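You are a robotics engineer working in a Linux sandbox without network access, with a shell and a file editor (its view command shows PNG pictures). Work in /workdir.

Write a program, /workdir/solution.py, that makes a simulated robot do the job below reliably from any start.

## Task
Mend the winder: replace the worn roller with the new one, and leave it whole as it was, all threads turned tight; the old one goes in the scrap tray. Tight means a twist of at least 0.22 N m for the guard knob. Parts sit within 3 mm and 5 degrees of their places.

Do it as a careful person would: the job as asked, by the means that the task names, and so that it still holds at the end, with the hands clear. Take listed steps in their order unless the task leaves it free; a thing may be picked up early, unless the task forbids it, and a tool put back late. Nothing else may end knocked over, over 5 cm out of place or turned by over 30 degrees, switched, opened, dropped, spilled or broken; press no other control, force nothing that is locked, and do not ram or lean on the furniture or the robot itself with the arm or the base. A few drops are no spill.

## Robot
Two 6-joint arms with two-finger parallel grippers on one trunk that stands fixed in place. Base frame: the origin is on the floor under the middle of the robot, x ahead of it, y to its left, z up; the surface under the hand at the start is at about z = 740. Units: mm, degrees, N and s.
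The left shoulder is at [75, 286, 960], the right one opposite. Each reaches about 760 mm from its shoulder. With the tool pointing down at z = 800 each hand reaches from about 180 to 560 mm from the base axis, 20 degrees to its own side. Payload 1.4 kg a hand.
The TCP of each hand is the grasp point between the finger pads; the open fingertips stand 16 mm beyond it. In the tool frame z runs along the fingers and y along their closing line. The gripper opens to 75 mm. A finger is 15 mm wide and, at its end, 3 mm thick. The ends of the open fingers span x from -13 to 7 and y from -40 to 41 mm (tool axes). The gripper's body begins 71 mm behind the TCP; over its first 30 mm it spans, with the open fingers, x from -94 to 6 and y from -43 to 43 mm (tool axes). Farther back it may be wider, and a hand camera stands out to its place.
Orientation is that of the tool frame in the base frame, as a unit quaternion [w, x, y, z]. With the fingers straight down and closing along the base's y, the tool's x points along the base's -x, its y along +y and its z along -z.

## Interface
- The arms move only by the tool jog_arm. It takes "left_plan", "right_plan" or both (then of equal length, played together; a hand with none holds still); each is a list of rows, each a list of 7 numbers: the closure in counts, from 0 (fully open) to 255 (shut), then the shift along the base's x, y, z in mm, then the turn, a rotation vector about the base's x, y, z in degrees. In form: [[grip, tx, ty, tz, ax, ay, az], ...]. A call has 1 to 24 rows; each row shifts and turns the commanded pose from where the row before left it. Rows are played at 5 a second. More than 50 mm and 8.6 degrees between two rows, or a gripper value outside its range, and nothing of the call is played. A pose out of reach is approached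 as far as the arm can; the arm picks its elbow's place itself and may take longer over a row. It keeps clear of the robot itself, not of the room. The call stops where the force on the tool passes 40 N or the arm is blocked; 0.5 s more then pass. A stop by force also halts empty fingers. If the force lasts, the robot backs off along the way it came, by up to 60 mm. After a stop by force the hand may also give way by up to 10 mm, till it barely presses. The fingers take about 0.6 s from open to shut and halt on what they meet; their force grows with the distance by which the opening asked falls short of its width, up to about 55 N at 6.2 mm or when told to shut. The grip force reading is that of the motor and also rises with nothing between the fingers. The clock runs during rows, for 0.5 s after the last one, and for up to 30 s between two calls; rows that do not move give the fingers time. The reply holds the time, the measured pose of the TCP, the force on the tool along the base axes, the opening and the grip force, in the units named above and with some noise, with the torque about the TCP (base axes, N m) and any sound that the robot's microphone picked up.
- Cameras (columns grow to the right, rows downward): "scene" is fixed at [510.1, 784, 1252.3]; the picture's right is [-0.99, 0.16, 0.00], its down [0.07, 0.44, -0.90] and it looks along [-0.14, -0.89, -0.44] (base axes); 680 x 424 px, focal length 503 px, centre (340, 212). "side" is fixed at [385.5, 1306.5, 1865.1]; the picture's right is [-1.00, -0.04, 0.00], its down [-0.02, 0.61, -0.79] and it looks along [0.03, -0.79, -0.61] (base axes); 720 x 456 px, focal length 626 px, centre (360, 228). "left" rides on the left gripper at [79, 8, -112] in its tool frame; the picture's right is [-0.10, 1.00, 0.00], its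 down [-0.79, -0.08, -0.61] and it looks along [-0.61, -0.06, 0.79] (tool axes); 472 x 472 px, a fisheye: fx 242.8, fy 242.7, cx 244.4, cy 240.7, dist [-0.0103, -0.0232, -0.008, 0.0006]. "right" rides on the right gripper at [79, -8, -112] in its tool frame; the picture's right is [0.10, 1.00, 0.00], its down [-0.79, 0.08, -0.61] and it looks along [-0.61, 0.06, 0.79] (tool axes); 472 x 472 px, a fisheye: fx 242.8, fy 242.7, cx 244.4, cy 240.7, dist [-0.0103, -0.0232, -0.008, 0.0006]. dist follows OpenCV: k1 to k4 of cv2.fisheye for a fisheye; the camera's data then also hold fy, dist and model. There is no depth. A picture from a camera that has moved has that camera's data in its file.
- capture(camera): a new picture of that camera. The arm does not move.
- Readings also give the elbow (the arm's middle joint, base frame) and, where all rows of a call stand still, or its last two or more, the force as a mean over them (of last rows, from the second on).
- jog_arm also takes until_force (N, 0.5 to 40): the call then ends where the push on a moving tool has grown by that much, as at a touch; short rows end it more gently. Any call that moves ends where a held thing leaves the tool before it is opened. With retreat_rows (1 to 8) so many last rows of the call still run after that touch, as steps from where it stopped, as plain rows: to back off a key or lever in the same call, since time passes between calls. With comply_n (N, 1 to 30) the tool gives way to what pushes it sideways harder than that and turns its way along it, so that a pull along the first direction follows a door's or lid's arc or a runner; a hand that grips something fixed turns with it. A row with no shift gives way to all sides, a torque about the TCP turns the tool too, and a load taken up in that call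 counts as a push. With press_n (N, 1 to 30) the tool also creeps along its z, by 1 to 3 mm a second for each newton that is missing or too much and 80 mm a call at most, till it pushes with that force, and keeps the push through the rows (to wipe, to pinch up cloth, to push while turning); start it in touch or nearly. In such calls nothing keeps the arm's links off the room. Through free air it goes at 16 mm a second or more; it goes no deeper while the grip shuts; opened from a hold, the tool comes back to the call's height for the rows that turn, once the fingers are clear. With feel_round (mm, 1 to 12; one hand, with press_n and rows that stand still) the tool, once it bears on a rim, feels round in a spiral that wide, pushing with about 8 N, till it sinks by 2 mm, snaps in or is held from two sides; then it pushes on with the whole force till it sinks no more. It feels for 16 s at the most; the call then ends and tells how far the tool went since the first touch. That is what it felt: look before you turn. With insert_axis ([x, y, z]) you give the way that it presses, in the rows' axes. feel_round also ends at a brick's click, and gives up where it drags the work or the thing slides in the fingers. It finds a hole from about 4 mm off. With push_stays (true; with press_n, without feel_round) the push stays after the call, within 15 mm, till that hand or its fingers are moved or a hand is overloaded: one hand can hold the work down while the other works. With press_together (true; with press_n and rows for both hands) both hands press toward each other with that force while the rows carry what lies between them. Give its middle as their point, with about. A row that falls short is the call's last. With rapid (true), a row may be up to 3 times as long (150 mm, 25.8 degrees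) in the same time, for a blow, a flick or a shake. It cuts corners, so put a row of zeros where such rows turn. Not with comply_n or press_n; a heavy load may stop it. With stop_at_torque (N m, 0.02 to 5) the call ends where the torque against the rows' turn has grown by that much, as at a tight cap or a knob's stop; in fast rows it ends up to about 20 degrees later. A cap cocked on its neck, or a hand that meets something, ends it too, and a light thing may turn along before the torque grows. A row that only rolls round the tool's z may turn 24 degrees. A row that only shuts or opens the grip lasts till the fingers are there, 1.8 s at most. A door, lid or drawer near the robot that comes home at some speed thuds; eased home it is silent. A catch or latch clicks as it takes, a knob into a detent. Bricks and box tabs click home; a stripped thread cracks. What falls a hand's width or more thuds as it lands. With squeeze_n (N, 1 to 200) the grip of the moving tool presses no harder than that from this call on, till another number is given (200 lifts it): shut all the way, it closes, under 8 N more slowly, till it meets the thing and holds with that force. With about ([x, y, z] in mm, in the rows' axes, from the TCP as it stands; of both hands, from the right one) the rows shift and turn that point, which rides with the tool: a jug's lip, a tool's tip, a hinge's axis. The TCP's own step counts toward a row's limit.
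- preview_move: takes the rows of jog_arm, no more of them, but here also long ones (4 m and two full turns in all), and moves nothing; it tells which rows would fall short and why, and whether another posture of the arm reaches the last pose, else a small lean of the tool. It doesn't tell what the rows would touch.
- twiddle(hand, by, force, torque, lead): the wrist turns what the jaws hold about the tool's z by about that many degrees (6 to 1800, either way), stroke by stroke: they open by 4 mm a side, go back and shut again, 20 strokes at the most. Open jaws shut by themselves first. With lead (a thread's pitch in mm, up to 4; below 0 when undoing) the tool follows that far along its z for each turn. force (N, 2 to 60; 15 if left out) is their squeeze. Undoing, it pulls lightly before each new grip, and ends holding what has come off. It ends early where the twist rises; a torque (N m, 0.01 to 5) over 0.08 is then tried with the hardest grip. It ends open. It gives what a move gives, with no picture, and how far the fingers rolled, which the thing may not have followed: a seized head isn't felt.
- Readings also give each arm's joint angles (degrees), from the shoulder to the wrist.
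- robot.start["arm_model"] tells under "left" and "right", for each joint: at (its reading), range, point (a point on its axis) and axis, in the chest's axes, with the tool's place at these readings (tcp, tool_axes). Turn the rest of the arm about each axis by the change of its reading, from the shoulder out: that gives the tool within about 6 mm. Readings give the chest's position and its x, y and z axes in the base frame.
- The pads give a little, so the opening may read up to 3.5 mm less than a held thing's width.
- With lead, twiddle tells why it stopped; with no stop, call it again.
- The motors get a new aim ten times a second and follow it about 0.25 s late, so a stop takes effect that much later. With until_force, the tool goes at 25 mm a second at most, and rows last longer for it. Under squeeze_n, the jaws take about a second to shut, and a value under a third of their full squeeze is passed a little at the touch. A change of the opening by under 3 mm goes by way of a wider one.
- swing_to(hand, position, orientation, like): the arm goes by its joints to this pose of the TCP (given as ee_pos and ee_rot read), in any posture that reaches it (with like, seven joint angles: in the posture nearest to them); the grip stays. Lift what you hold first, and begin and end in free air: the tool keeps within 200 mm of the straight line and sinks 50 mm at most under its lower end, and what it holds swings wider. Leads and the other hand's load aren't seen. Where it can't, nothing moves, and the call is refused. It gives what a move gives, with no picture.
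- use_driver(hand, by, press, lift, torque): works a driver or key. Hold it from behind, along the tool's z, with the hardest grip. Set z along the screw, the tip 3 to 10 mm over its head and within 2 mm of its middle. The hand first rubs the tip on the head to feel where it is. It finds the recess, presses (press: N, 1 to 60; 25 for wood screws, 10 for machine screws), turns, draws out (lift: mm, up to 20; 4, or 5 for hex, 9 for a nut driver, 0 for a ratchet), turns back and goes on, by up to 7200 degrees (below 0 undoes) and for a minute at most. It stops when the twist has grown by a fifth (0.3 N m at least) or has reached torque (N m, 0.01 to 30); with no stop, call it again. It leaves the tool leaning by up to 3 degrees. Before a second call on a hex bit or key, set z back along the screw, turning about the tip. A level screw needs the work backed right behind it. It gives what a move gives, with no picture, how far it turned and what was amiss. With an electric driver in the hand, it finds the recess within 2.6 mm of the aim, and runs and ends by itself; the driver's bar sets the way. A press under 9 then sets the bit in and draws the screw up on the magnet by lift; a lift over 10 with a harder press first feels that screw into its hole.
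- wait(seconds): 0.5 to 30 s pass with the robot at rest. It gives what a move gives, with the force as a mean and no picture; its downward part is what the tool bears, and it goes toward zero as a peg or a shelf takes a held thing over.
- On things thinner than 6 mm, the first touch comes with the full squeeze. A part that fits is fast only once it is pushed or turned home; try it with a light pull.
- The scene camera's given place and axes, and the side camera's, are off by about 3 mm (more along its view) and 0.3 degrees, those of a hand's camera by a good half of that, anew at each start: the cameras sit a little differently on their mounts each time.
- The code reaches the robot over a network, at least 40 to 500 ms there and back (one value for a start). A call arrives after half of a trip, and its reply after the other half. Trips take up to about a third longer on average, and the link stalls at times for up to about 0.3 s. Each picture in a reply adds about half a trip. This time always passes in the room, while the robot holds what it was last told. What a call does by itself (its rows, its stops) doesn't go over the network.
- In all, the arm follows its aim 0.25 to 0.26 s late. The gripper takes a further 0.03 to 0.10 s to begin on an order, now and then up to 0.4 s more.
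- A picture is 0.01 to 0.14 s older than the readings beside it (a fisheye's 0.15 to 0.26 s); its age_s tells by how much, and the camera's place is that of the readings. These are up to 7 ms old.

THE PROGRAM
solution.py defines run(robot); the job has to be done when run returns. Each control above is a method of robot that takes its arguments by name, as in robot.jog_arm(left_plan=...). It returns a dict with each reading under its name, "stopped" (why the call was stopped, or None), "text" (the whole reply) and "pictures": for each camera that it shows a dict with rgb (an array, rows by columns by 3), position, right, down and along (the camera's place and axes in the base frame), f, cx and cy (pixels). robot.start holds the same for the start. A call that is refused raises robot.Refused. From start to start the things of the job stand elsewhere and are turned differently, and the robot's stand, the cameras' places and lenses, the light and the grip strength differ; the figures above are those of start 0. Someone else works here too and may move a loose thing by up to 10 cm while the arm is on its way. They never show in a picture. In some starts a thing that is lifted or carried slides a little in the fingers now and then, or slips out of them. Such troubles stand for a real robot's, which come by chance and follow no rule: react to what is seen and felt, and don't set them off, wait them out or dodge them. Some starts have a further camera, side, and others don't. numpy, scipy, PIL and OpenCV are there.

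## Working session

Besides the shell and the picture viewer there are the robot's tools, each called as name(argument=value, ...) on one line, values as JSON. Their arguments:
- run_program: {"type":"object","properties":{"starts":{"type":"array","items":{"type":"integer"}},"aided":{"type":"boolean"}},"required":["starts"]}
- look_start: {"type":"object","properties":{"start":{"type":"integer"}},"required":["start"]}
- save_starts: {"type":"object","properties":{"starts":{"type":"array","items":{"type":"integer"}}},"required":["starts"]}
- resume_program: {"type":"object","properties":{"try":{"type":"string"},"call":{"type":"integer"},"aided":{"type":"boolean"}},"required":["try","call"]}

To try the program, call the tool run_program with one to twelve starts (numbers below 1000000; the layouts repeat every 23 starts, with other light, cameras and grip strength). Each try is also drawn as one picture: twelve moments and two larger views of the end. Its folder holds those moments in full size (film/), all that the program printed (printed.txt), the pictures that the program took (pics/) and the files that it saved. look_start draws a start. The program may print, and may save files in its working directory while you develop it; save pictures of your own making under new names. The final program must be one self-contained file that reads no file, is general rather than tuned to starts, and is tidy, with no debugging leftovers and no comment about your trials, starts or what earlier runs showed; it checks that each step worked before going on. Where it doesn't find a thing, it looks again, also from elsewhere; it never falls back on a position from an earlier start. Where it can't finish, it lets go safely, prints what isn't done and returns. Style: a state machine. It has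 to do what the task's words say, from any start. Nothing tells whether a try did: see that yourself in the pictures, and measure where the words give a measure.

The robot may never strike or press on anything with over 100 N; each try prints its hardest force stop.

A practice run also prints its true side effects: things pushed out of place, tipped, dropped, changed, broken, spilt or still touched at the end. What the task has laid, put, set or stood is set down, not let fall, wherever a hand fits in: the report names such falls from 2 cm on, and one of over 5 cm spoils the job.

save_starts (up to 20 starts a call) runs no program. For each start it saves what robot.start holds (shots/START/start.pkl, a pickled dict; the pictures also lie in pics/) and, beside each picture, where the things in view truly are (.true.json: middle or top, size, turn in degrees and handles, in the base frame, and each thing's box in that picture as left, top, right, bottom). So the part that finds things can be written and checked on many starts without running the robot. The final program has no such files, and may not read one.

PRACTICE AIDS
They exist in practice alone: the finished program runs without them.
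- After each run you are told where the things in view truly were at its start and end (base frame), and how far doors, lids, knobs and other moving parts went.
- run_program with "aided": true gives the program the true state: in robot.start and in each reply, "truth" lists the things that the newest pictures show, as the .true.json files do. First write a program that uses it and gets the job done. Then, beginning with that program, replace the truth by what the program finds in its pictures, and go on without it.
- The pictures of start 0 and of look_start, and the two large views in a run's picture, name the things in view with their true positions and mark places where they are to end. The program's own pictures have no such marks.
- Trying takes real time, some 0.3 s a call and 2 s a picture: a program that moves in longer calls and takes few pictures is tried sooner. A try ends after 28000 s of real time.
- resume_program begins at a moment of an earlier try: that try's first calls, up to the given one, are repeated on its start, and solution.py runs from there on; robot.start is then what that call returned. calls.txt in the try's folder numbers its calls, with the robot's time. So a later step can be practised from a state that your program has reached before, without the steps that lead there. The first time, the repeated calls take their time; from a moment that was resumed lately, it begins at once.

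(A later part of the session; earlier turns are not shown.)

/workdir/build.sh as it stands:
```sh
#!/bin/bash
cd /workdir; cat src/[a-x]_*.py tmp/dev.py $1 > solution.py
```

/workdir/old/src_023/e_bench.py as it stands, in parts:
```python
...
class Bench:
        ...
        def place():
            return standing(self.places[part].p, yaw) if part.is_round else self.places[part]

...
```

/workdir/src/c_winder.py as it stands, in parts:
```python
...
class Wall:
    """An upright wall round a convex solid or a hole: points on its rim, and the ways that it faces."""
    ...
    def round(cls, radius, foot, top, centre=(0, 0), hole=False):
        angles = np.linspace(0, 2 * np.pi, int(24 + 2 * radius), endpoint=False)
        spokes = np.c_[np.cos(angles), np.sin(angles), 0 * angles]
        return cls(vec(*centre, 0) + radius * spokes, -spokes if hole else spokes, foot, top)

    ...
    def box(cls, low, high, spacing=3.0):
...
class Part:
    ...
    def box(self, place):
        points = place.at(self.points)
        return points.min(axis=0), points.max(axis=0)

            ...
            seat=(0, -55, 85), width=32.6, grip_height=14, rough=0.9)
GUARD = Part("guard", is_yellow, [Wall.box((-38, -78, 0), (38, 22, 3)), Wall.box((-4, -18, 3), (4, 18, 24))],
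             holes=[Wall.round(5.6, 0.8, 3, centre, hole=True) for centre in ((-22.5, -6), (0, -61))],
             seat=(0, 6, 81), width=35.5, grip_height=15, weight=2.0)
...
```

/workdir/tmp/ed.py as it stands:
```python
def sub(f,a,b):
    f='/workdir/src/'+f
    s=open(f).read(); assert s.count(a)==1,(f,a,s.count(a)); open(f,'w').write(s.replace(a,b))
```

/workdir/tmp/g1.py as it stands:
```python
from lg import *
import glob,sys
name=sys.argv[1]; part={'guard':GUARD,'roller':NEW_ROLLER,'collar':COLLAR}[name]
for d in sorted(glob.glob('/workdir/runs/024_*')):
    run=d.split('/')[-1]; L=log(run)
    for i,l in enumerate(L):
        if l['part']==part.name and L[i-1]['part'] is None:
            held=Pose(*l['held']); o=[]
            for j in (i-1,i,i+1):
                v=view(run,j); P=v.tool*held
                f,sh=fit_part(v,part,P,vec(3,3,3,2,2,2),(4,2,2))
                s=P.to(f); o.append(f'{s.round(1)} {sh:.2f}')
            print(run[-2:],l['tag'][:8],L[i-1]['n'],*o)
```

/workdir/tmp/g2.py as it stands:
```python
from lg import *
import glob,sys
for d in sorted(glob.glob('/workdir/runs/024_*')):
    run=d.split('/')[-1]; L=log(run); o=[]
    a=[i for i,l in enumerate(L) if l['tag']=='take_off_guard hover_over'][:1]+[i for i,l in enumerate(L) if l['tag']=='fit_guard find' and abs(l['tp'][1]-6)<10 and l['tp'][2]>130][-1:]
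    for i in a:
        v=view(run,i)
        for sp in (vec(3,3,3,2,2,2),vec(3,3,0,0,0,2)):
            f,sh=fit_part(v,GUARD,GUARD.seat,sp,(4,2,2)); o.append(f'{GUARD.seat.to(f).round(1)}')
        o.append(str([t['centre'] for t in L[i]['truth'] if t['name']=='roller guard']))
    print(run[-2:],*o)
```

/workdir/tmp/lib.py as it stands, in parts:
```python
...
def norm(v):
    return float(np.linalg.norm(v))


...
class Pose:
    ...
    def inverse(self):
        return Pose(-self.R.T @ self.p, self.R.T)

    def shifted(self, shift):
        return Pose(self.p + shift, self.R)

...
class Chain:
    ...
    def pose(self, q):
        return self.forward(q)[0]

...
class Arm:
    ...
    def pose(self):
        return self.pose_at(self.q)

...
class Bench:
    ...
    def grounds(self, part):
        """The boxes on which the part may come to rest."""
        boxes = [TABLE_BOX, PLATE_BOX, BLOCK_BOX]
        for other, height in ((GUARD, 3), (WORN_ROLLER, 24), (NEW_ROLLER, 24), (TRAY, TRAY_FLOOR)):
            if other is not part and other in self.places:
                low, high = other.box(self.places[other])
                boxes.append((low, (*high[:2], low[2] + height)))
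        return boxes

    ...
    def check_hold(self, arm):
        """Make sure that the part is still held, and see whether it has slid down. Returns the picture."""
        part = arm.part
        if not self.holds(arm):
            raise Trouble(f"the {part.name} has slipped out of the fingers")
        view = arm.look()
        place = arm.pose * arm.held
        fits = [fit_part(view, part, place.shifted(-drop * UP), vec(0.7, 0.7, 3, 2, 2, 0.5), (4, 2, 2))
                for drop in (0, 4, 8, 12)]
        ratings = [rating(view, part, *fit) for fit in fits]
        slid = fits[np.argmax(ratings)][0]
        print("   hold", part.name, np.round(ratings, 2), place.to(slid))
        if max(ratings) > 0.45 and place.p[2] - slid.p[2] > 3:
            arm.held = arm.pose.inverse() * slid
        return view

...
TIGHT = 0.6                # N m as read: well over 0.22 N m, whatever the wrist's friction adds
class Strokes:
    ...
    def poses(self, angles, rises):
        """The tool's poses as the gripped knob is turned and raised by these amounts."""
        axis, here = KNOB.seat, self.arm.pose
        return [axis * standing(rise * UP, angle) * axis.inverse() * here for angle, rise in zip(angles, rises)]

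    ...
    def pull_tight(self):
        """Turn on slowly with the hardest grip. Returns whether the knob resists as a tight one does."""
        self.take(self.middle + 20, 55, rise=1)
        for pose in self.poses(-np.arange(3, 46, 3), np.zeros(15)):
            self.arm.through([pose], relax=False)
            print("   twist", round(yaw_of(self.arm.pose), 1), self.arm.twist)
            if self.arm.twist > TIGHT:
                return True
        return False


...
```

```bash
cd /workdir && sed -n '/STATE tighten_knob/,$p' runs/024_start14/printed.txt | grep -v '^---' | cut -c1-330 | tr '\n' '|' | sed 's/|   twist/ tw/g; s/|   in / in/g' | tr '|' '\n'; for s in 1 2 6 7 8 11 21 22; do echo; echo "== $s"; sed -n '/STATE tighten_knob/,/STATE inspect/p' runs/024_start$s/printed.txt | grep -E '^   (in|twist)' | tr '\n' '|' | sed 's/|   twist/,/g; s/|   in / ; /g'; done
```

```text
STATE tighten_knob call 328 t 631.0
   strokes (np.int64(-60), np.int64(120), 5) in0 -60 0.06 in1 -60 0.1 in2 -60 0.06
  pic 72 call 345 r n 156 d 1.4 at [ -1.1 -59.1 111.2] 119 in3 -60 0.08 in4 -60 0.05 in5 -59 0.09 in6 -60 0.06
  pic 73 call 365 r n 141 d 0.4 at [ -0.  -57.4 111.2] 119 in7 -59 0.1
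   STOP 371 stopped in row 5 (right hand): the torque grew by the amount asked; the commanded pose is now the measured one
   TEXT 371 ["right joints allow a turn about the tool's z of: [210.0, -30.0]", 'stopped in row 5 (right hand): the torque grew by the amount asked; the commanded pose is now the measured one'] in8 110 0.07 tw 46.9 0.07 tw 44.3 0.06 tw 41.0 0.03 tw 38.4 0.04 tw 34.9 0.1 tw 32.4 0.08 tw 28.8 0.07 tw 26.6 0.04 tw 22.8 0.05 tw 20.3 0.08 tw 16.8 0.04 tw 14.5 0.07 tw 10.8 0.09 tw 8.8 0.07 tw 4.8 0.06 in9 -60 0.11
   TEXT 399 ["right hand out of reach, approached as far as the arm can: row 1 (row 1: the arm can't take that pose from this posture; short by 0.0 mm and 3.0 degrees)", "right joints allow a turn about the tool's z of: [30.0, -200.0]"] in10 -58 0.06
  pic 74 call 408 r n 141 d 1.4 at [ -3.1 -56.5 113.5] 121
   STOP 413 stopped in row 3 (right hand): the torque grew by the amount asked; the commanded pose is now the measured one
   TEXT 413 ["right joints allow a turn about the tool's z of: [220.0, -20.0]", 'stopped in row 3 (right hand): the torque grew by the amount asked; the commanded pose is now the measured one'] in11 118 -0.02 tw 44.8 0.09 tw 43.1 0.1 tw 39.0 0.09 tw 37.1 0.07 tw 32.9 0.08 tw 30.9 0.06 tw 26.9 0.09 tw 25.1 0.04 tw 20.8 0.09 tw 19.1 0.09 tw 15.0 0.09 tw 12.8 0.07 tw 9.0 0.1 tw 7.0 0.1 tw 2.9 0.11
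   TEXT 434 ["right hand out of reach, approached as far as the arm can: row 1 (row 1: the arm can't take that pose from this posture; short by 0.0 mm and 3.0 degrees)", "right joints allow a turn about the tool's z of: [100.0, -140.0]"] in12 -59 0.13
   STOP 447 stopped in row 13 (right hand): the held thing left the tool; the commanded pose is now the measured one
   TEXT 447 ["right joints allow a turn about the tool's z of: [120.0, -120.0]", 'stopped in row 13 (right hand): the held thing left the tool; the commanded pose is now the measured one'] in13 23 0.06 tw 48.2 0.55 tw 45.7 0.62
STATE inspect call 456 t 914.2
  pic 75 call 458 r n 157 d 2.1 at [-11.6 -35.2 166.9] 0
   seat guard [-1.53  0.15  1.37 -0.   -0.    0.  ]
   seat guard knob [-0.12 -0.43 -2.28  0.   -0.    0.  ]
The winder is mended.
END call 459 t 920.5

== 1
   in 0 -60 0.07 ; 1 -59 0.08 ; 2 -59 0.04 ; 3 -60 0.07 ; 4 -59 0.05 ; 5 -60 0.06 ; 6 -60 0.08 ; 7 -60 0.05 ; 8 -60 0.03 ; 9 -60 0.1 ; 10 -60 0.08 ; 11 -50 -0.02, 49.0 0.5, 47.2 0.6, 44.9 0.67|
== 2
   in 0 -60 0.09 ; 1 -60 0.05 ; 2 -60 0.08 ; 3 -60 0.06 ; 4 -60 0.04 ; 5 -60 0.04 ; 6 -60 0.06 ; 7 -60 0.1 ; 8 -60 0.08 ; 9 -61 0.1 ; 10 -60 0.06 ; 11 -58 0.26, 49.1 0.45, 47.2 0.56, 44.3 0.67|
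== 6
   in 0 -59 0.05 ; 1 -59 0.08 ; 2 -59 0.06 ; 3 -60 0.06 ; 4 -60 0.1 ; 5 -59 0.09 ; 6 -59 0.05 ; 7 -60 0.06 ; 8 -59 0.02 ; 9 -60 0.07 ; 10 -60 0.06 ; 11 -18 0.05, 49.1 0.44, 47.1 0.56, 44.9 0.65|
== 7
   in 0 -60 0.09 ; 1 -60 0.08 ; 2 -60 0.06 ; 3 -60 0.02 ; 4 -60 0.05 ; 5 -60 0.07 ; 6 -60 0.06 ; 7 -60 0.08 ; 8 -60 0.09 ; 9 -60 0.06 ; 10 -60 0.08 ; 11 -58 0.35, 48.7 0.48, 47.0 0.6, 44.4 0.69|
== 8
   in 0 -60 0.06 ; 1 -59 0.08 ; 2 -60 0.06 ; 3 -59 0.07 ; 4 -60 0.07 ; 5 -59 0.09 ; 6 -59 0.06 ; 7 -59 0.03 ; 8 -59 0.07 ; 9 -60 0.09 ; 10 -60 0.07 ; 11 -58 0.36, 49.3 0.48, 47.2 0.57, 44.7 0.6, 42.2 0.72|
== 11
   in 0 -59 0.05 ; 1 -60 0.09 ; 2 -59 0.08 ; 3 -60 0.1 ; 4 -60 0.05 ; 5 -59 0.07 ; 6 -60 0.06 ; 7 -59 0.1 ; 8 -59 0.07 ; 9 -60 0.07 ; 10 -59 0.05 ; 11 -10 0.21, 49.0 0.51, 47.0 0.64|
== 21
   in 0 -60 0.06 ; 1 -60 0.07 ; 2 -60 0.07 ; 3 -60 0.06 ; 4 -60 0.06 ; 5 -59 0.06 ; 6 -60 0.07 ; 7 -60 0.08 ; 8 -60 0.06 ; 9 -60 0.06 ; 10 -60 0.05 ; 11 -59 0.34, 49.3 0.43, 46.7 0.57, 44.4 0.64|
== 22
   in 0 -59 0.08 ; 1 -59 0.06 ; 2 -59 0.0 ; 3 113 0.04, 47.0 0.05, 44.4 0.07, 40.9 0.07, 38.2 0.11, 35.2 0.05, 32.2 0.05, 29.3 0.07, 26.1 0.08, 23.4 0.04, 20.2 0.08, 17.9 0.07, 14.4 0.1, 11.9 0.08, 8.2 0.07, 6.0 0.06 ; 4 114 0.08, 47.2 0.04, 44.1 0.07, 41.3 0.11, 38.1 0.08, 35.1 0.03, 32.2 0.06, 29.4 0.07, 26.2 0.08, 23.0 0.06, 20.3 0.05, 17.2 0.06, 14.3 0.04, 11.0 0.06, 8.7 0.08, 5.2 0.09 ; 5 -60 0.08 ; 6 83 0.04, 47.5 0.06, 44.5 0.06, 41.3 0.06, 38.3 0.05, 35.5 0.07, 32.6 0.1, 29.4 0.06, 27.0 0.1, 23.7 0.07, 20.8 0.09, 17.5 0.07, 15.7 0.07, 11.6 0.07, 9.9 0.08, 5.7 0.05 ; 7 116 0.05, 46.8 0.08, 44.4 0.07, 41.2 0.1, 38.3 0.07, 34.8 0.07, 33.6 0.07, 28.9 0.09, 27.5 0.05, 22.9 0.1, 21.6 0.08, 16.7 0.02, 15.4 0.08, 11.0 0.06, 9.2 0.05, 5.1 0.04 ; 8 -60 0.03 ; 9 -60 0.07 ; 10 -59 0.1 ;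 11 -60 0.06 ; 12 -60 0.09 ; 13 -60 0.09 ; 14 -58 0.4, 49.2 0.51, 48.1 0.7|
```

```bash
cd /workdir/tmp && python3 - <<'E'
from ed import sub
sub('c_winder.py','''[Wall.box((-38, -78, 0), (38, 22, 3)), Wall.box((-4, -18, 3), (4, 18, 24))],
             holes=[Wall.round(5.6, 0.8, 3, centre''','''[Wall.box((-38, -78, 0), (38, 22, 4)), Wall.box((-4, -18, 4), (4, 18, 24))],
             holes=[Wall.round(5.6, 1.5, 4, centre''')
sub('e_bench.py',"((GUARD, 3), (WORN","((GUARD, 4), (WORN")
sub('e_bench.py','''        if max(ratings) > 0.45 and place.p[2] - slid.p[2] > 3:
            arm.held = arm.pose.inverse() * slid
        return view''','''        aside = (slid.p - place.p) * (1, 1, 0)
        if max(ratings) > 0.45 and place.p[2] - slid.p[2] > 3:
            arm.held = arm.pose.inverse() * slid
        elif max(ratings) > 0.7 and norm(aside) > 0.5:
            arm.held = arm.pose.inverse() * place.shifted(aside * (1 - 0.5 / norm(aside)))
        return view''')
sub('e_bench.py','''and see whether it has slid down. Returns''','''and see whether it has shifted in the fingers. Returns''')
sub('f_job.py','''        for pose in self.poses(-np.arange(3, 46, 3), np.zeros(15)):
''','''        for count, pose in enumerate(self.poses(-np.arange(3, 46, 3), np.zeros(15))):
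''')
sub('f_job.py','''            if self.arm.twist > TIGHT:
                return True
        return False''','''            if self.arm.twist > TIGHT or count > 3 and self.arm.twist < 0.2:
                break
        return self.arm.twist > TIGHT''')
E
cd ..; cat src/[a-x]_*.py > tmp/lib.py; cd tmp; python3 g1.py guard | cut -c1-150; python3 g2.py | cut -c1-220; cat f1.py f2.py
```

```text
t1 take_off 134 [-2.4  1.2  1.4  0.1  0.   1. ] 0.70 [-2.3  1.3  1.  -0.2  0.   0.9] 0.81 [-1.6  1.1  0.4 -0.5 -0.5  0.7] 0.79
t1 fit_guar 140 [ 0.2  0.4 -1.  -0.6  1.  -0.4] 0.74 [-1.1  0.5 -0.7 -0.6 -0.1 -0.2] 0.80 [-1.8  0.7  0.2 -0.1  0.3  0.1] 0.70
11 take_off 114 [-0.5  1.1  0.7 -0.2 -0.2  0.2] 0.65 [-0.6  1.2  0.4 -0.3 -0.1  0.2] 0.80 [ 0.3  1.  -0.5 -0.9 -0.5 -0.2] 0.85
11 fit_guar 149 [-0.1  0.3 -0.6 -0.3  0.9 -0.3] 0.60 [-1.3  0.5 -0.6 -0.5 -0.2  0. ] 0.77 [-2.1  0.6 -0.  -0.   0.3  0.5] 0.86
14 take_off 102 [-0.7  1.3  1.1 -0.3  0.2 -0.1] 0.72 [-0.8  1.2  1.3  0.   0.1  0. ] 0.67 [-0.1  1.1  0.5 -0.6 -0.3 -0.1] 0.75
14 fit_guar 128 [ 0.   0.4 -0.8 -0.5  1.1 -0.4] 0.81 [-1.5  0.6 -0.3 -0.4 -0.1  0.1] 0.73 [-2.   0.7  0.4  0.2  0.2  0.3] 0.78
t2 take_off 191 [-0.6  0.9  1.2  0.1  0.6  0.1] 0.76 [-0.5  1.   0.8 -0.1  0.1  0.1] 0.83 [-0.1  1.   0.3 -0.4 -0.3 -0. ] 0.83
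t2 fit_guar 135 [ 0.2  0.2 -1.1 -0.4  1.2 -0.3] 0.76 [-1.1  0.4 -0.8 -0.5 -0.1 -0.1] 0.80 [-1.6  0.4 -0.1 -0.   0.3  0.1] 0.68
21 take_off 159 [-0.6  1.4  1.  -0.4  0.5 -0.2] 0.77 [-0.7  1.3  1.3 -0.1  0.5  0. ] 0.73 [ 0.2  1.3  0.6 -0.7  0.1  0.1] 0.88
21 fit_guar 93 [-0.3  1.3  0.8 -0.2  1.5 -0.4] 0.86 [-0.8  1.8 -1.5 -0.6 -0.5 -0.1] 0.82 [-1.8  1.6 -0.5  0.1 -0.3  0.1] 0.82
22 take_off 188 [-1.6  1.   1.4  0.3  0.4  0.6] 0.72 [-1.5  1.2  0.6 -0.5  0.3  0.4] 0.74 [-0.9  1.2 -0.  -0.7  0.1  0.2] 0.75
22 fit_guar 73 [-0.4  1.   0.4 -0.7  1.3 -0.5] 0.84 [-1.2  1.2  0.4 -0.7  0.2 -0.3] 0.81 [-1.7  1.3  1.3 -0.4  0.5 -0.1] 0.83
t4 take_off 89 [-0.8  1.2  0.7 -0.3  0.5 -0.1] 0.72 [-0.7  1.2  0.6 -0.3  0.3 -0.1] 0.80 [-0.2  1.   0.4 -0.4 -0.  -0.2] 0.76
t6 take_off 113 [-0.7  1.1  0.9 -0.  -0.1  0.2] 0.68 [-0.6  1.1  1.   0.  -0.   0.1] 0.65 [-0.3  1.1  0.5 -0.4 -0.3 -0. ] 0.74
t6 fit_guar 127 [-0.1  0.6 -0.6 -0.6  1.3 -0.5] 0.76 [-1.6  0.8 -0.1 -0.5  0.1  0.1] 0.73 [-1.7  0.8  0.1 -0.4  0.3 -0. ] 0.67
t7 take_off 154 [-0.8  0.9  1.2  0.1  0.4  0.2] 0.69 [-0.5  1.2  0.5 -0.5  0.  -0. ] 0.83 [-0.1  1.2  0.1 -0.8 -0.4 -0.1] 0.77
t7 fit_guar 130 [ 0.1  0.2 -0.9 -0.2  1.2 -0.2] 0.75 [-1.2  0.5 -0.6 -0.6 -0.1  0.1] 0.83 [-1.7  0.5 -0.1 -0.1  0.3  0.2] 0.71
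t8 take_off 162 [-0.3  1.   0.1 -0.9  0.1 -0.1] 0.70 [-0.5  1.   0.2 -0.8 -0.1  0.2] 0.86 [-0.6  0.8  0.9 -0.4  0.7  0.3] 0.68
t8 fit_guar 72 [-0.2  0.5 -0.4 -0.6  1.7 -0.3] 0.81 [-1.7  0.8  0.8 -0.6  0.8  0.5] 0.75 [-1.3  0.8  0.2 -0.5  0.7  0. ] 0.73
t1 [-0.6 -0.   0.8 -0.6 -0.8  0. ] [-0.4 -0.4  0.  -0.  -0.   0.2] [[485.0, -122.0, 833.0]] [-1.5  0.2  0.9 -0.3  0.2 -0.1] [-1.  -0.1  0.  -0.  -0.   0.1] [[484.0, -121.0, 833.0]]
11 [-1.1 -0.   1.  -0.2  0.2  0.1] [-0.6 -0.4  0.  -0.  -0.   0.3] [[485.0, -72.0, 833.0]] [-1.  -0.3  0.6 -0.5  0.1 -0.1] [-0.6 -0.7  0.  -0.  -0.   0.2] [[485.0, -72.0, 833.0]]
14 [-1.   0.2  0.9 -0.4  0.4 -0.1] [-0.6 -0.1  0.  -0.  -0.   0.2] [[485.0, -72.0, 833.0]] [-1.3  0.4  0.4 -0.9  0.4  0.1] [-1.   0.3  0.  -0.  -0.   0.5] [[485.0, -71.0, 833.0]]
t2 [-0.5 -0.2  0.8 -0.2  0.4  0. ] [-0.2 -0.4  0.  -0.  -0.   0.1] [[435.0, -122.0, 833.0]] [-1.3 -0.   0.7 -0.2  0.6 -0. ] [-1.  -0.2  0.  -0.   0.   0.2] [[434.0, -121.0, 833.0]]
21 [-1.  -0.1  1.5 -0.2  0.5 -0. ] [-0.5 -0.1  0.  -0.  -0.  -0. ] [[385.0, -172.0, 833.0]] [-1.7  0.2  1.5 -0.2  0.3  0. ] [-1.2 -0.3  0.  -0.  -0.  -0. ] [[384.0, -171.0, 833.0]]
22 [-0.6 -0.3  1.1 -0.4  0.3 -0.1] [-0.2 -0.6  0.  -0.  -0.   0. ] [[435.0, -172.0, 833.0]] [-1.3  0.1  1.2  0.   0.5  0.1] [-0.9 -0.2  0.  -0.  -0.   0.1] [[434.0, -171.0, 833.0]]
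t4 [-0.2  1.2  0.6 -0.8  0.6  0. ] [ 0.3  1.2  0.  -0.   0.   0.4] [[485.0, -122.0, 833.0]]
t6 [-0.3  1.3  0.3 -0.8  0.4 -0.1] [-0.1  1.1  0.  -0.   0.   0.2] [[485.0, -172.0, 833.0]] [-1.   0.7  0.5 -0.4  0.5 -0.1] [-0.7  0.5  0.  -0.   0.   0.2] [[484.0, -171.0, 833.0]]
t7 [-0.6 -0.2  0.7 -0.2  0.4  0. ] [-0.3 -0.4  0.  -0.  -0.   0.2] [[485.0, -172.0, 833.0]] [-0.8  0.5  0.2 -0.9  0.4 -0.1] [-0.7  0.4  0.  -0.   0.   0.2] [[484.0, -171.0, 833.0]]
t8 [-0.5  0.1  0.7 -0.5  0.4 -0.1] [-0.2 -0.1  0.  -0.  -0.   0. ] [[385.0, -72.0, 833.0]] [-1.   0.2  0.3 -0.4  0.3 -0.1] [-0.9  0.   0.  -0.  -0.   0. ] [[384.0, -71.0, 833.0]]
from lg import *
import sys,glob,time,os
from multiprocessing import Pool
NAMES={'guard knob':KNOB,'roller guard':GUARD,'spacer collar':COLLAR,'worn roller':WORN_ROLLER,'roller':NEW_ROLLER,'scrap tray':TRAY}
CEN={'guard knob':(0,0,13),'roller guard':(0,-28,12),'spacer collar':(0,0,7),'worn roller':(0,0,12),'roller':(0,0,12),'scrap tray':(0,0,14)}
G=(TABLE_BOX,PLATE_BOX,BLOCK_BOX)
def origin(L): return np.r_[[np.array(t.get('centre',t.get('top')))[:2]-(0,290) for l in L for t in l['truth'] or [] if t['name']=='scrap tray'][0],740]
def one(run):
    L=log(run); out=[]
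    if not L or not L[0]['truth']: return out
    o=origin(L)
    for i,l in enumerate(L):
        v=view(run,i)
        for name,part in NAMES.items():
            if ONLY and name not in ONLY: continue
            if l['part']==part.name: continue
            T=[(np.array(t['centre'])-o,t['tilt']) for t in l['truth'] if t['name']==name and 'centre' in t]
            T=[t for t in T if norm(t[0]-(22.5,0,74))>3]
            t=T[0] if T else None
            if t is not None and part.seat is not None and norm((t[0]-part.seat.at(CEN[name]))*(1,1,.3))<5: SEAT.append((run,i,name,likeness(v,part,part.seat))); continue
            if t is None and not any(q['name']==name and 'centre' in q and norm(np.array(q['centre'])-o-(22.5,0,74))>3 and (part.seat is None or norm((np.array(q['centre'])-o-part.seat.at(CEN[name]))*(1,1,.3))>5) for m in L[:i] for q in m['truth']): continue
            t0=time.time(); p=spot_part(v,part,G); dt=time.time()-t0
            t=T[0] if T else None
            seated=t is not None and part.seat is not None and norm((t[0]-part.seat.at(CEN[name]))*(1,1,.3))<5
            seat=likeness(v,part,part.seat) if part.seat is not None else 0
            px=v.pixels(t[0]) if t else None
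            out.append(dict(run=run,i=i,name=name,true=t,seated=seated,seat=seat,dist=norm(v.pose.p-t[0]) if t else 0,px=px,sd=norm(v.pose.p-(0,0,80)),tool=l['tp'],
                found=None if p is None else (p.at(CEN[name]),tilt_of(p),likeness(v,part,p)),dt=dt,tag=l['tag'],vis=is_seen(v.colours(v.pixels(t[0]+part.points-CEN[name])[None])).mean() if t else 0,share=p and fit_resting(v,part,p)[1]))
    return out
SEAT=[]
ONLY=sys.argv[2:]
if __name__=='__main__':
    runs=[os.path.basename(r) for pat in sys.argv[1].split(',') for r in sorted(glob.glob(f'/workdir/runs/{pat}*'))]
    with Pool(os.cpu_count()) as P: R=sum(P.map(one,runs),[])
    pickle.dump(R,open('f1.pkl','wb'))
from lg import *
R=pickle.load(open('f1.pkl','rb'))
for name in sorted({r['name'] for r in R}):
    Q=[r for r in R if r['name']==name]
    good=[r for r in Q if r['found'] and r['true'] and norm(r['found'][0]-r['true'][0])<20]
    fp=[r for r in Q if r['found'] and not any(r is g for g in good)]
    miss=[r for r in Q if not r['found'] and r['true'] and not r['seated'] and r['dist']<330 and r['vis']>0.9]
    f=(lambda a:min(a,180-a)) if name!='guard knob' else (lambda a:a)
    wrong=[r for r in good if r['dist']<200 and r['vis']>0.9 and abs(f(r['found'][1])-f(r['true'][1]))>20]
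    near=[r for r in good if r['dist']<200 and r['vis']>0.9]
    print(name,len(Q),'good',len(good),'fp',len(fp),'miss',len(miss),'wrong tilt',len(wrong),'dt max %.2f'%max(r['dt'] for r in Q),'like near',np.percentile([r['found'][2] for r in near] or [0],[0,10,50]),'share',np.percentile([r['share'] for r in near] or [0],[0,10,50]),'err',np.percentile([norm(r['found'][0]-r['true'][0]) for r in near] or [0],[50,90,100]))
    for tag,X in (('fp',sorted(fp,key=lambda r:-r['found'][2])),('miss',miss),('wrong',wrong)):
        for r in X[:6]: print('   ',tag,r['run'],r['i'],r['tag'][:22],'true',r['true'] and (r['true'][0],r['true'][1]),'d %.0f'%r['dist'],'found',r['found'] and (r['found'][0].round(),round(r['found'][1]),round(r['found'][2],2),round(r['share'],2)))
```

```bash
cd /workdir/tmp && time timeout 560 python3 f1.py 023,024_start1,024_start4,024_start8 && python3 f2.py | cut -c1-220; cd ..; ./build.sh tmp/empty.py
```

```text
guard knob 482 good 130 fp 1 miss 26 wrong tilt 0 dt max 0.23 like near [0.81 0.84 0.88] share [0.61 0.73 0.98] err [1.22 1.96 3.14]
    fp 024_start4 33 scrap_worn_roller pick true (array([ -41., -271.,   13.]), 0) d 517 found (array([ -22., -322.,   13.]), 180, np.float64(0.58), np.float64(0.95))
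    miss 023_start13 16 take_off_guard pick_up true (array([  -3., -230.,   13.]), 180) d 315 found None
    miss 023_start13 17 take_off_guard pick_up true (array([  -3., -230.,   13.]), 180) d 312 found None
    miss 023_start13 29 take_off_worn_roller p true (array([  -3., -230.,   13.]), 180) d 295 found None
    miss 023_start13 30 take_off_worn_roller p true (array([  -3., -230.,   13.]), 180) d 294 found None
    miss 023_start15 28 take_off_worn_roller p true (array([ -29., -270.,   13.]), 0) d 320 found None
    miss 023_start15 29 take_off_worn_roller p true (array([ -29., -270.,   13.]), 0) d 318 found None
roller 516 good 244 fp 2 miss 23 wrong tilt 0 dt max 0.23 like near [0.5  0.73 0.88] share [0.24 0.32 0.86] err [ 1.41  9.44 13.93]
    fp 023_start10 0 survey survey true (array([  46., -257.,   12.]), 0) d 606 found (array([  52., -282.,   12.]), 0, np.float64(0.71), np.float64(0.69))
    fp 024_start1 9 take_off_knob take true (array([ -73., -341.,   12.]), 0) d 415 found (array([ -81., -324.,   22.]), 90, np.float64(0.65), np.float64(0.47))
    miss 023_start0 23 take_off_collar check_ true (array([ -46., -284.,   12.]), 0) d 273 found None
    miss 023_start10 23 take_off_collar check_ true (array([  46., -257.,   12.]), 0) d 280 found None
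    miss 024_start14 6 take_off_knob reach_fo true (array([ 99., -35.,  12.]), 0) d 321 found None
    miss 024_start4 5 take_off_knob reach_fo true (array([98., 69., 12.]), 0) d 324 found None
    miss 024_start4 40 fit_new_roller find true (array([98., 69., 12.]), 0) d 166 found None
    miss 024_start4 41 fit_new_roller find true (array([98., 69., 12.]), 0) d 238 found None
roller guard 355 good 202 fp 1 miss 12 wrong tilt 0 dt max 0.19 like near [0.83 0.9  0.91] share [0.48 0.73 0.91] err [0.6  1.15 1.77]
    fp 024_start11 29 take_off_worn_roller f true (array([-117.,  -46.,   12.]), 0) d 171 found (array([-117.,  -24.,   12.]), 0, np.float64(0.68), np.float64(0.36))
    miss 023_start7 23 take_off_collar check_ true (array([-115.,  -46.,   12.]), 0) d 260 found None
    miss 024_start14 32 scrap_worn_roller find true (array([-120.,  -48.,   12.]), 0) d 235 found None
    miss 024_start14 33 scrap_worn_roller pick true (array([-120.,  -48.,   12.]), 0) d 211 found None
    miss 024_start14 34 scrap_worn_roller pick true (array([-120.,  -48.,   12.]), 0) d 210 found None
    miss 024_start14 35 scrap_worn_roller chec true (array([-120.,  -48.,   12.]), 0) d 227 found None
    miss 024_start4 28 take_off_worn_roller c true (array([-118.,  -47.,   12.]), 0) d 221 found None
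scrap tray 657 good 285 fp 4 miss 0 wrong tilt 0 dt max 0.14 like near [0. 0. 0.] share [0. 0. 0.] err [0. 0. 0.]
    fp 023_start13 27 drop spacer collar dro true (array([  0., 290.,  14.]), 0) d 623 found (array([-45., 316.,  14.]), 0, np.float64(0.63), np.float64(0.58))
    fp 023_start7 26 drop spacer collar dro true (array([  0., 290.,  14.]), 0) d 516 found (array([-25., 306.,  14.]), 0, np.float64(0.62), np.float64(0.43))
    fp 023_start9 26 drop spacer collar dro true (array([  0., 290.,  14.]), 0) d 568 found (array([-22., 307.,  14.]), 0, np.float64(0.62), np.float64(0.5))
    fp 023_start10 26 drop spacer collar dro true (array([  0., 290.,  14.]), 0) d 652 found (array([-46., 315.,  14.]), 0, np.float64(0.58), np.float64(0.55))
spacer collar 258 good 57 fp 32 miss 15 wrong tilt 1 dt max 0.33 like near [0.64 0.71 0.81] share [0.43 0.66 0.8 ] err [1.51 2.24 5.9 ]
    fp 024_start4 53 fit_new_roller find true (array([ -98., -327.,    7.]), 0) d 402 found (array([-11.,   3.,  50.]), 90, np.float64(0.81), np.float64(0.3))
    fp 024_start8 30 scrap_worn_roller find true (array([  21., -329.,    7.]), 0) d 443 found (array([ 16., -46.,  50.]), 90, np.float64(0.79), np.float64(0.8))
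    fp 024_start11 27 take_off_worn_roller c true (array([ -98., -329.,    7.]), 0) d 395 found (array([ 142., -133.,    7.]), 0, np.float64(0.76), np.float64(0.72))
    fp 024_start1 39 fit_new_roller pick_up true (array([  23., -329.,    7.]), 0) d 224 found (array([-188., -356.,   10.]), 90, np.float64(0.75), np.float64(0.3))
    fp 024_start1 24 take_off_worn_roller h true (array([  23., -329.,    7.]), 0) d 405 found (array([-166.,  -11.,   10.]), 90, np.float64(0.74), np.float64(0.41))
    fp 024_start11 58 fit_guard find true None d 0 found (array([ -67., -258.,   10.]), 90, np.float64(0.74), np.float64(0.55))
    miss 023_start0 34 drop worn roller drop true (array([ -43., -397.,    9.]), 90) d 291 found None
    miss 023_start13 28 take_off_worn_roller h true (array([ -50., -255.,    7.]), 0) d 326 found None
    miss 023_start13 29 take_off_worn_roller p true (array([ -50., -255.,    7.]), 0) d 305 found None
    miss 023_start13 30 take_off_worn_roller p true (array([ -50., -255.,    7.]), 0) d 304 found None
    miss 023_start13 35 drop worn roller drop true (array([ -50., -255.,    7.]), 0) d 273 found None
    miss 023_start7 28 take_off_worn_roller p true (array([ -85., -128.,    9.]), 90) d 206 found None
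    wrong 024_start8 56 fit_new_roller find true (array([  21., -329.,    7.]), 0) d 194 found (array([  24., -333.,   10.]), 90, np.float64(0.66), np.float64(0.43))
worn roller 237 good 122 fp 2 miss 0 wrong tilt 0 dt max 0.15 like near [0.77 0.79 0.85] share [0.5  0.76 0.93] err [ 1.59  6.72 15.51]
    fp 024_start8 30 scrap_worn_roller find true (array([-118.,  -17.,   12.]), 0) d 185 found (array([-124.,  -37.,   12.]), 0, np.float64(0.71), np.float64(0.48))
    fp 024_start4 63 fit_new_roller find true (array([ -7., 291.,  16.]), 0) d 321 found (array([ 68., 427.,  12.]), 0, np.float64(0.48), 0.74)
real	1m2.870s
user	1m38.839s
sys	0m4.880s
```

run_program(starts=[27,37,23,26,28,32,33,35,36,38,39,40], aided=true)

```text
start 27: the program ran to its end; ended at 475 s after 250 calls; force stops 0; side effects: none; picture: runs/028_start27/film.png
truly, at the start (base frame, mm): roller middle [583.0, -31.0, 752.0], turned 155.0 degrees; idler wheel middle [508.0, -100.0, 795.0], turned -90.0 degrees; roller guard middle [485.0, -122.0, 833.0], turned -90.0 degrees; guard knob middle [485.0, -155.0, 838.0], turned -90.0 degrees; worn roller middle [463.0, -100.0, 795.0], turned -90.0 degrees; scrap tray top [485.0, 190.0, 744.0], turned 0.0 degrees; scrap tray middle [485.0, 190.0, 754.0], turned 0.0 degrees
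truly, at the end (base frame, mm): roller middle [451.0, -218.0, 792.0], turned 127.0 degrees; idler wheel middle [508.0, -100.0, 795.0], turned -90.0 degrees; spacer collar middle [386.0, -427.0, 747.0], turned -90.0 degrees; spacer collar middle [508.0, -100.0, 814.0], turned -90.0 degrees; roller guard middle [369.0, -149.0, 752.0], turned -90.0 degrees; guard knob middle [443.0, -369.0, 753.0], turned -103.0 degrees; worn roller middle [482.0, 187.0, 756.0], turned -90.0 degrees; scrap tray top [485.0, 185.0, 744.0], turned 0.0 degrees; scrap tray middle [485.0, 185.0, 754.0], turned 0.0 degrees; leaflet middle [802.0, -2.0, 873.0], turned -74.0 degrees
-----------------------------------------------------------------------------------------------------------------------------------------------------------------------------------------------------------------------------------------------------------------------------------------------------------------------------------------------------------------------------------------------------------------------------------------------------------------------------------------------------------------------------------------------------------------------------------------------------------------------------------------------------------------------------------------------------------------------------------------------------------------------------------------------------------------------------------------------------------------------------------------------------------------------------------------------------------------------------------------------------------------------------------------------------------------------------------------------------------------------------------------------------------------------------------------------------------------------------------------------------------------------------------------------------------------------------------------------------------------------------------------------------------------------------------------------------------------------------------------------------------------------------------------------------------------------------------------------------------------------------------------------------------------------------------------------------------------------------------------------------------------------------------------------------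----------------------------------------------------------------------------------------------------------------------------------------------------------------------------------------------------------------------------------------------------------------------------------------------------------------------------------------------------------------------------------------------------------------------------------------------------------------------------------------------------------------------------------------------------------------------------------------------------------------------------------------------------------------------------------------------------------------------------------------------------------------------------------------------

start 37: the program ran to its end; ended at 894 s after 416 calls; force stops 0; side effects: none; picture: runs/028_start37/film.png
truly, at the start (base frame, mm): roller middle [584.0, -85.0, 752.0], turned 28.0 degrees; idler wheel middle [508.0, -50.0, 795.0], turned -90.0 degrees; spacer collar middle [463.0, -50.0, 814.0], turned -90.0 degrees; spacer collar middle [508.0, -50.0, 814.0], turned -90.0 degrees; roller guard middle [485.0, -72.0, 833.0], turned -90.0 degrees; guard knob middle [485.0, -105.0, 838.0], turned -90.0 degrees; worn roller middle [463.0, -50.0, 795.0], turned -90.0 degrees; scrap tray top [485.0, 240.0, 744.0], turned 0.0 degrees; scrap tray middle [485.0, 240.0, 754.0], turned 0.0 degrees
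truly, at the end (base frame, mm): roller middle [462.0, -50.0, 795.0], turned 24.0 degrees; idler wheel middle [508.0, -50.0, 795.0], turned -90.0 degrees; spacer collar middle [463.0, -50.0, 814.0], turned -89.0 degrees; spacer collar middle [508.0, -50.0, 814.0], turned -90.0 degrees; roller guard middle [486.0, -71.0, 833.0], turned -89.0 degrees; guard knob middle [485.0, -105.0, 838.0], turned -74.0 degrees; worn roller middle [484.0, 240.0, 756.0], turned -90.0 degrees; scrap tray top [485.0, 240.0, 744.0], turned 0.0 degrees; scrap tray middle [485.0, 240.0, 754.0], turned 0.0 degrees; leaflet middle [759.0, -94.0, 873.0], turned -98.0 degrees
-----------------------------------------------------------------------------------------------------------------------------------------------------------------------------------------------------------------------------------------------------------------------------------------------------------------------------------------------------------------------------------------------------------------------------------------------------------------------------------------------------------------------------------------------------------------------------------------------------------------------------------------------------------------------------------------------------------------------------------------------------------------------------------------------------------------------------------------------------------------------------------------------------------------------------------------------------------------------------------------------------------------------------------------------------------------------------------------------------------------------------------------------------------------------------------------------------------------------------------------------------------------------------------------------------------------------------------------------------------------------------------------------------------------------------------------------------------------------------------------------------------------------------------------------------------------------------------------------------------------------------------------------------------------------------------------------------------------------------------------------------------------------------------------------------------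----------------------------------------------------------------------------------------------------------------------------------------------------------------------------------------------------------------------------------------------------------------------------------------------------------------------------------------------------------------------------------------------------------------------------------------------------------------------------------------------------------------------------------------------------------------------------------------------------------------------------------------------------------------------------------------------------------------------------------------------------------------------------------------

start 23: the program ran to its end; ended at 780 s after 371 calls; force stops 0; side effects: none; picture: runs/028_start23/film.png
truly, at the start (base frame, mm): roller middle [389.0, -334.0, 752.0], turned -133.0 degrees; idler wheel middle [458.0, -50.0, 795.0], turned -90.0 degrees; roller guard middle [435.0, -72.0, 833.0], turned -90.0 degrees; guard knob middle [435.0, -105.0, 838.0], turned -90.0 degrees; worn roller middle [413.0, -50.0, 795.0], turned -90.0 degrees; scrap tray top [435.0, 240.0, 744.0], turned 0.0 degrees; scrap tray middle [435.0, 240.0, 754.0], turned 0.0 degrees
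truly, at the end (base frame, mm): roller middle [412.0, -50.0, 795.0], turned -143.0 degrees; idler wheel middle [458.0, -50.0, 795.0], turned -90.0 degrees; spacer collar middle [458.0, -50.0, 814.0], turned -90.0 degrees; roller guard middle [435.0, -71.0, 833.0], turned -90.0 degrees; guard knob middle [435.0, -105.0, 838.0], turned -46.0 degrees; worn roller middle [431.0, 243.0, 756.0], turned -1.0 degrees; scrap tray top [435.0, 240.0, 744.0], turned 0.0 degrees; scrap tray middle [435.0, 240.0, 754.0], turned 0.0 degrees; leaflet middle [726.0, 11.0, 873.0], turned -110.0 degrees
----------------------------------------------------------------------------------------------------------------------------------------------------------------------------------------------------------------------------------------------------------------------------------------------------------------------------------------------------------------------------------------------------------------------------------------------------------------------------------------------------------------------------------------------------------------------------------------------------------------------------------------------------------------------------------------------------------------------------------------------------------------------------------------------------------------------------------------------------------------------------------------------------------------------------------------------------------------------------------------------------------------------------------------------------------------------------------------------------------------------------------------------------------------------------------------------------------------------------------------------------------------------------------------------------------------------------------------------------------------------------------------------------------------------------------------------------------------------------------------------------------------------------------------------------------------------------------------------------------------------------------------------------------------------------------------------------------------------------------------------------------------------------------------------------------------------------------------------------------------------------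-----------------------------------------------------------------------------------------------------------------------------------------------------------------------------------------------------------------------------------------------------------------------------------------------------------------------------------------------------------------------------------------------------------------------------------------------------------------------------------------------------------------------------------------------------------------------------------------------------------------------------------------------------------------------------------------------------------------------

start 26: the program ran to its end; ended at 826 s after 400 calls; force stops 0; side effects: none; picture: runs/028_start26/film.png
truly, at the start (base frame, mm): roller middle [481.0, -476.0, 752.0], turned 67.0 degrees; idler wheel middle [458.0, -150.0, 795.0], turned -90.0 degrees; roller guard middle [435.0, -172.0, 833.0], turned -90.0 degrees; guard knob middle [435.0, -205.0, 838.0], turned -90.0 degrees; worn roller middle [413.0, -150.0, 795.0], turned -90.0 degrees; scrap tray top [435.0, 140.0, 744.0], turned 0.0 degrees; scrap tray middle [435.0, 140.0, 754.0], turned 0.0 degrees; leaflet middle [692.0, -244.0, 873.0], turned -81.0 degrees
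truly, at the end (base frame, mm): roller middle [412.0, -150.0, 795.0], turned 67.0 degrees; idler wheel middle [458.0, -150.0, 795.0], turned -90.0 degrees; spacer collar middle [458.0, -150.0, 814.0], turned -90.0 degrees; roller guard middle [436.0, -172.0, 833.0], turned -90.0 degrees; guard knob middle [435.0, -205.0, 838.0], turned -54.0 degrees; worn roller middle [435.0, 141.0, 756.0], turned 56.0 degrees; scrap tray top [435.0, 140.0, 744.0], turned 0.0 degrees; scrap tray middle [435.0, 140.0, 754.0], turned 0.0 degrees; leaflet middle [692.0, -244.0, 873.0], turned -81.0 degrees
-------------------------------------------------------------------------------------------------------------------------------------------------------------------------------------------------------------------------------------------------------------------------------------------------------------------------------------------------------------------------------------------------------------------------------------------------------------------------------------------------------------------------------------------------------------------------------------------------------------------------------------------------------------------------------------------------------------------------------------------------------------------------------------------------------------------------------------------------------------------------------------------------------------------------------------------------------------------------------------------------------------------------------------------------------------------------------------------------------------------------------------------------------------------------------------------------------------------------------------------------------------------------------------------------------------------------------------------------------------------------------------------------------------------------------------------------------------------------------------------------------------------------------------------------------------------------------------------------------------------------------------------------------------------------------------------------------------------------------------------------------------------------------------------------------------------------------------------------------------------------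--------------------------------------------------------------------------------------------------------------------------------------------------------------------------------------------------------------------------------------------------------------------------------------------------------------------------------------------------------------------------------------------------------------------------------------------------------------------------------------------------------------------------------------------------------------------------------------------------------------------------------------------------------------------------------------------------------------------------

start 28: the program ran to its end; ended at 806 s after 377 calls; force stops 0; side effects: none; picture: runs/028_start28/film.png
truly, at the start (base frame, mm): roller middle [451.0, -410.0, 752.0], turned 144.0 degrees; idler wheel middle [508.0, -100.0, 795.0], turned -90.0 degrees; spacer collar middle [463.0, -100.0, 814.0], turned -90.0 degrees; roller guard middle [485.0, -122.0, 833.0], turned -90.0 degrees; guard knob middle [485.0, -155.0, 838.0], turned -90.0 degrees; worn roller middle [463.0, -100.0, 795.0], turned -90.0 degrees; scrap tray top [485.0, 190.0, 744.0], turned 0.0 degrees; scrap tray middle [485.0, 190.0, 754.0], turned 0.0 degrees
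truly, at the end (base frame, mm): roller middle [462.0, -100.0, 795.0], turned 124.0 degrees; idler wheel middle [508.0, -100.0, 795.0], turned -90.0 degrees; spacer collar middle [462.0, -100.0, 814.0], turned -100.0 degrees; spacer collar middle [508.0, -100.0, 814.0], turned -90.0 degrees; roller guard middle [486.0, -122.0, 833.0], turned -90.0 degrees; guard knob middle [485.0, -155.0, 838.0], turned -49.0 degrees; worn roller middle [483.0, 193.0, 756.0], turned 80.0 degrees; scrap tray top [485.0, 190.0, 744.0], turned 0.0 degrees; scrap tray middle [485.0, 190.0, 754.0], turned 0.0 degrees; leaflet middle [743.0, -131.0, 873.0], turned -71.0 degrees
----------------------------------------------------------------------------------------------------------------------------------------------------------------------------------------------------------------------------------------------------------------------------------------------------------------------------------------------------------------------------------------------------------------------------------------------------------------------------------------------------------------------------------------------------------------------------------------------------------------------------------------------------------------------------------------------------------------------------------------------------------------------------------------------------------------------------------------------------------------------------------------------------------------------------------------------------------------------------------------------------------------------------------------------------------------------------------------------------------------------------------------------------------------------------------------------------------------------------------------------------------------------------------------------------------------------------------------------------------------------------------------------------------------------------------------------------------------------------------------------------------------------------------------------------------------------------------------------------------------------------------------------------------------------------------------------------------------------------------------------------------------------------------------------------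-----------------------------------------------------------------------------------------------------------------------------------------------------------------------------------------------------------------------------------------------------------------------------------------------------------------------------------------------------------------------------------------------------------------------------------------------------------------------------------------------------------------------------------------------------------------------------------------------------------------------------------------------------------------------------------------------------------------------------------------------------------------------------------------------

start 32: the program ran to its end; ended at 909 s after 429 calls; force stops 0; side effects: none; picture: runs/028_start32/film.png
truly, at the start (base frame, mm): roller middle [431.0, -280.0, 752.0], turned 73.0 degrees; idler wheel middle [458.0, 0.0, 795.0], turned -90.0 degrees; roller guard middle [435.0, -22.0, 833.0], turned -90.0 degrees; guard knob middle [435.0, -55.0, 838.0], turned -90.0 degrees; worn roller middle [413.0, 0.0, 795.0], turned -90.0 degrees; scrap tray top [435.0, 290.0, 744.0], turned 0.0 degrees; scrap tray middle [435.0, 290.0, 754.0], turned 0.0 degrees
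truly, at the end (base frame, mm): roller middle [412.0, 0.0, 795.0], turned 63.0 degrees; idler wheel middle [458.0, 0.0, 795.0], turned -90.0 degrees; spacer collar middle [412.0, 0.0, 814.0], turned -101.0 degrees; spacer collar middle [458.0, 0.0, 814.0], turned -90.0 degrees; roller guard middle [436.0, -22.0, 833.0], turned -90.0 degrees; guard knob middle [435.0, -55.0, 838.0], turned -53.0 degrees; worn roller middle [431.0, 290.0, 756.0], turned 15.0 degrees; scrap tray top [435.0, 290.0, 744.0], turned 0.0 degrees; scrap tray middle [435.0, 290.0, 754.0], turned 0.0 degrees
--------------------------------------------------------------------------------------------------------------------------------------------------------------------------------------------------------------------------------------------------------------------------------------------------------------------------------------------------------------------------------------------------------------------------------------------------------------------------------------------------------------------------------------------------------------------------------------------------------------------------------------------------------------------------------------------------------------------------------------------------------------------------------------------------------------------------------------------------------------------------------------------------------------------------------------------------------------------------------------------------------------------------------------------------------------------------------------------------------------------------------------------------------------------------------------------------------------------------------------------------------------------------------------------------------------------------------------------------------------------------------------------------------------------------------------------------------------------------------------------------------------------------------------------------------------------------------------------------------------------------------------------------------------------------------------------------------------------------------------------------------------------------------------------------------------------------------------------------------------------------------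-------------------------------------------------------------------------------------------------------------------------------------------------------------------------------------------------------------------------------------------------------------------------------------------------------------------------------------------------------------------------------------------------------------------------------------------------------------------------------------------------------------------------------------------------------------------------------------------------------------------------------------------------------------------------------------------------------------------

start 33: the program ran to its end; ended at 778 s after 385 calls; force stops 0; side effects: none; picture: runs/028_start33/film.png
truly, at the start (base frame, mm): roller middle [481.0, -257.0, 752.0], turned -101.0 degrees; idler wheel middle [457.0, 0.0, 795.0], turned -90.0 degrees; spacer collar middle [413.0, 0.0, 814.0], turned -90.0 degrees; spacer collar middle [458.0, 0.0, 814.0], turned -90.0 degrees; roller guard middle [435.0, -22.0, 833.0], turned -90.0 degrees; guard knob middle [435.0, -55.0, 838.0], turned -90.0 degrees; worn roller middle [413.0, 0.0, 795.0], turned -90.0 degrees; scrap tray top [435.0, 290.0, 744.0], turned 0.0 degrees; scrap tray middle [435.0, 290.0, 754.0], turned 0.0 degrees; leaflet middle [672.0, -40.0, 873.0], turned -80.0 degrees
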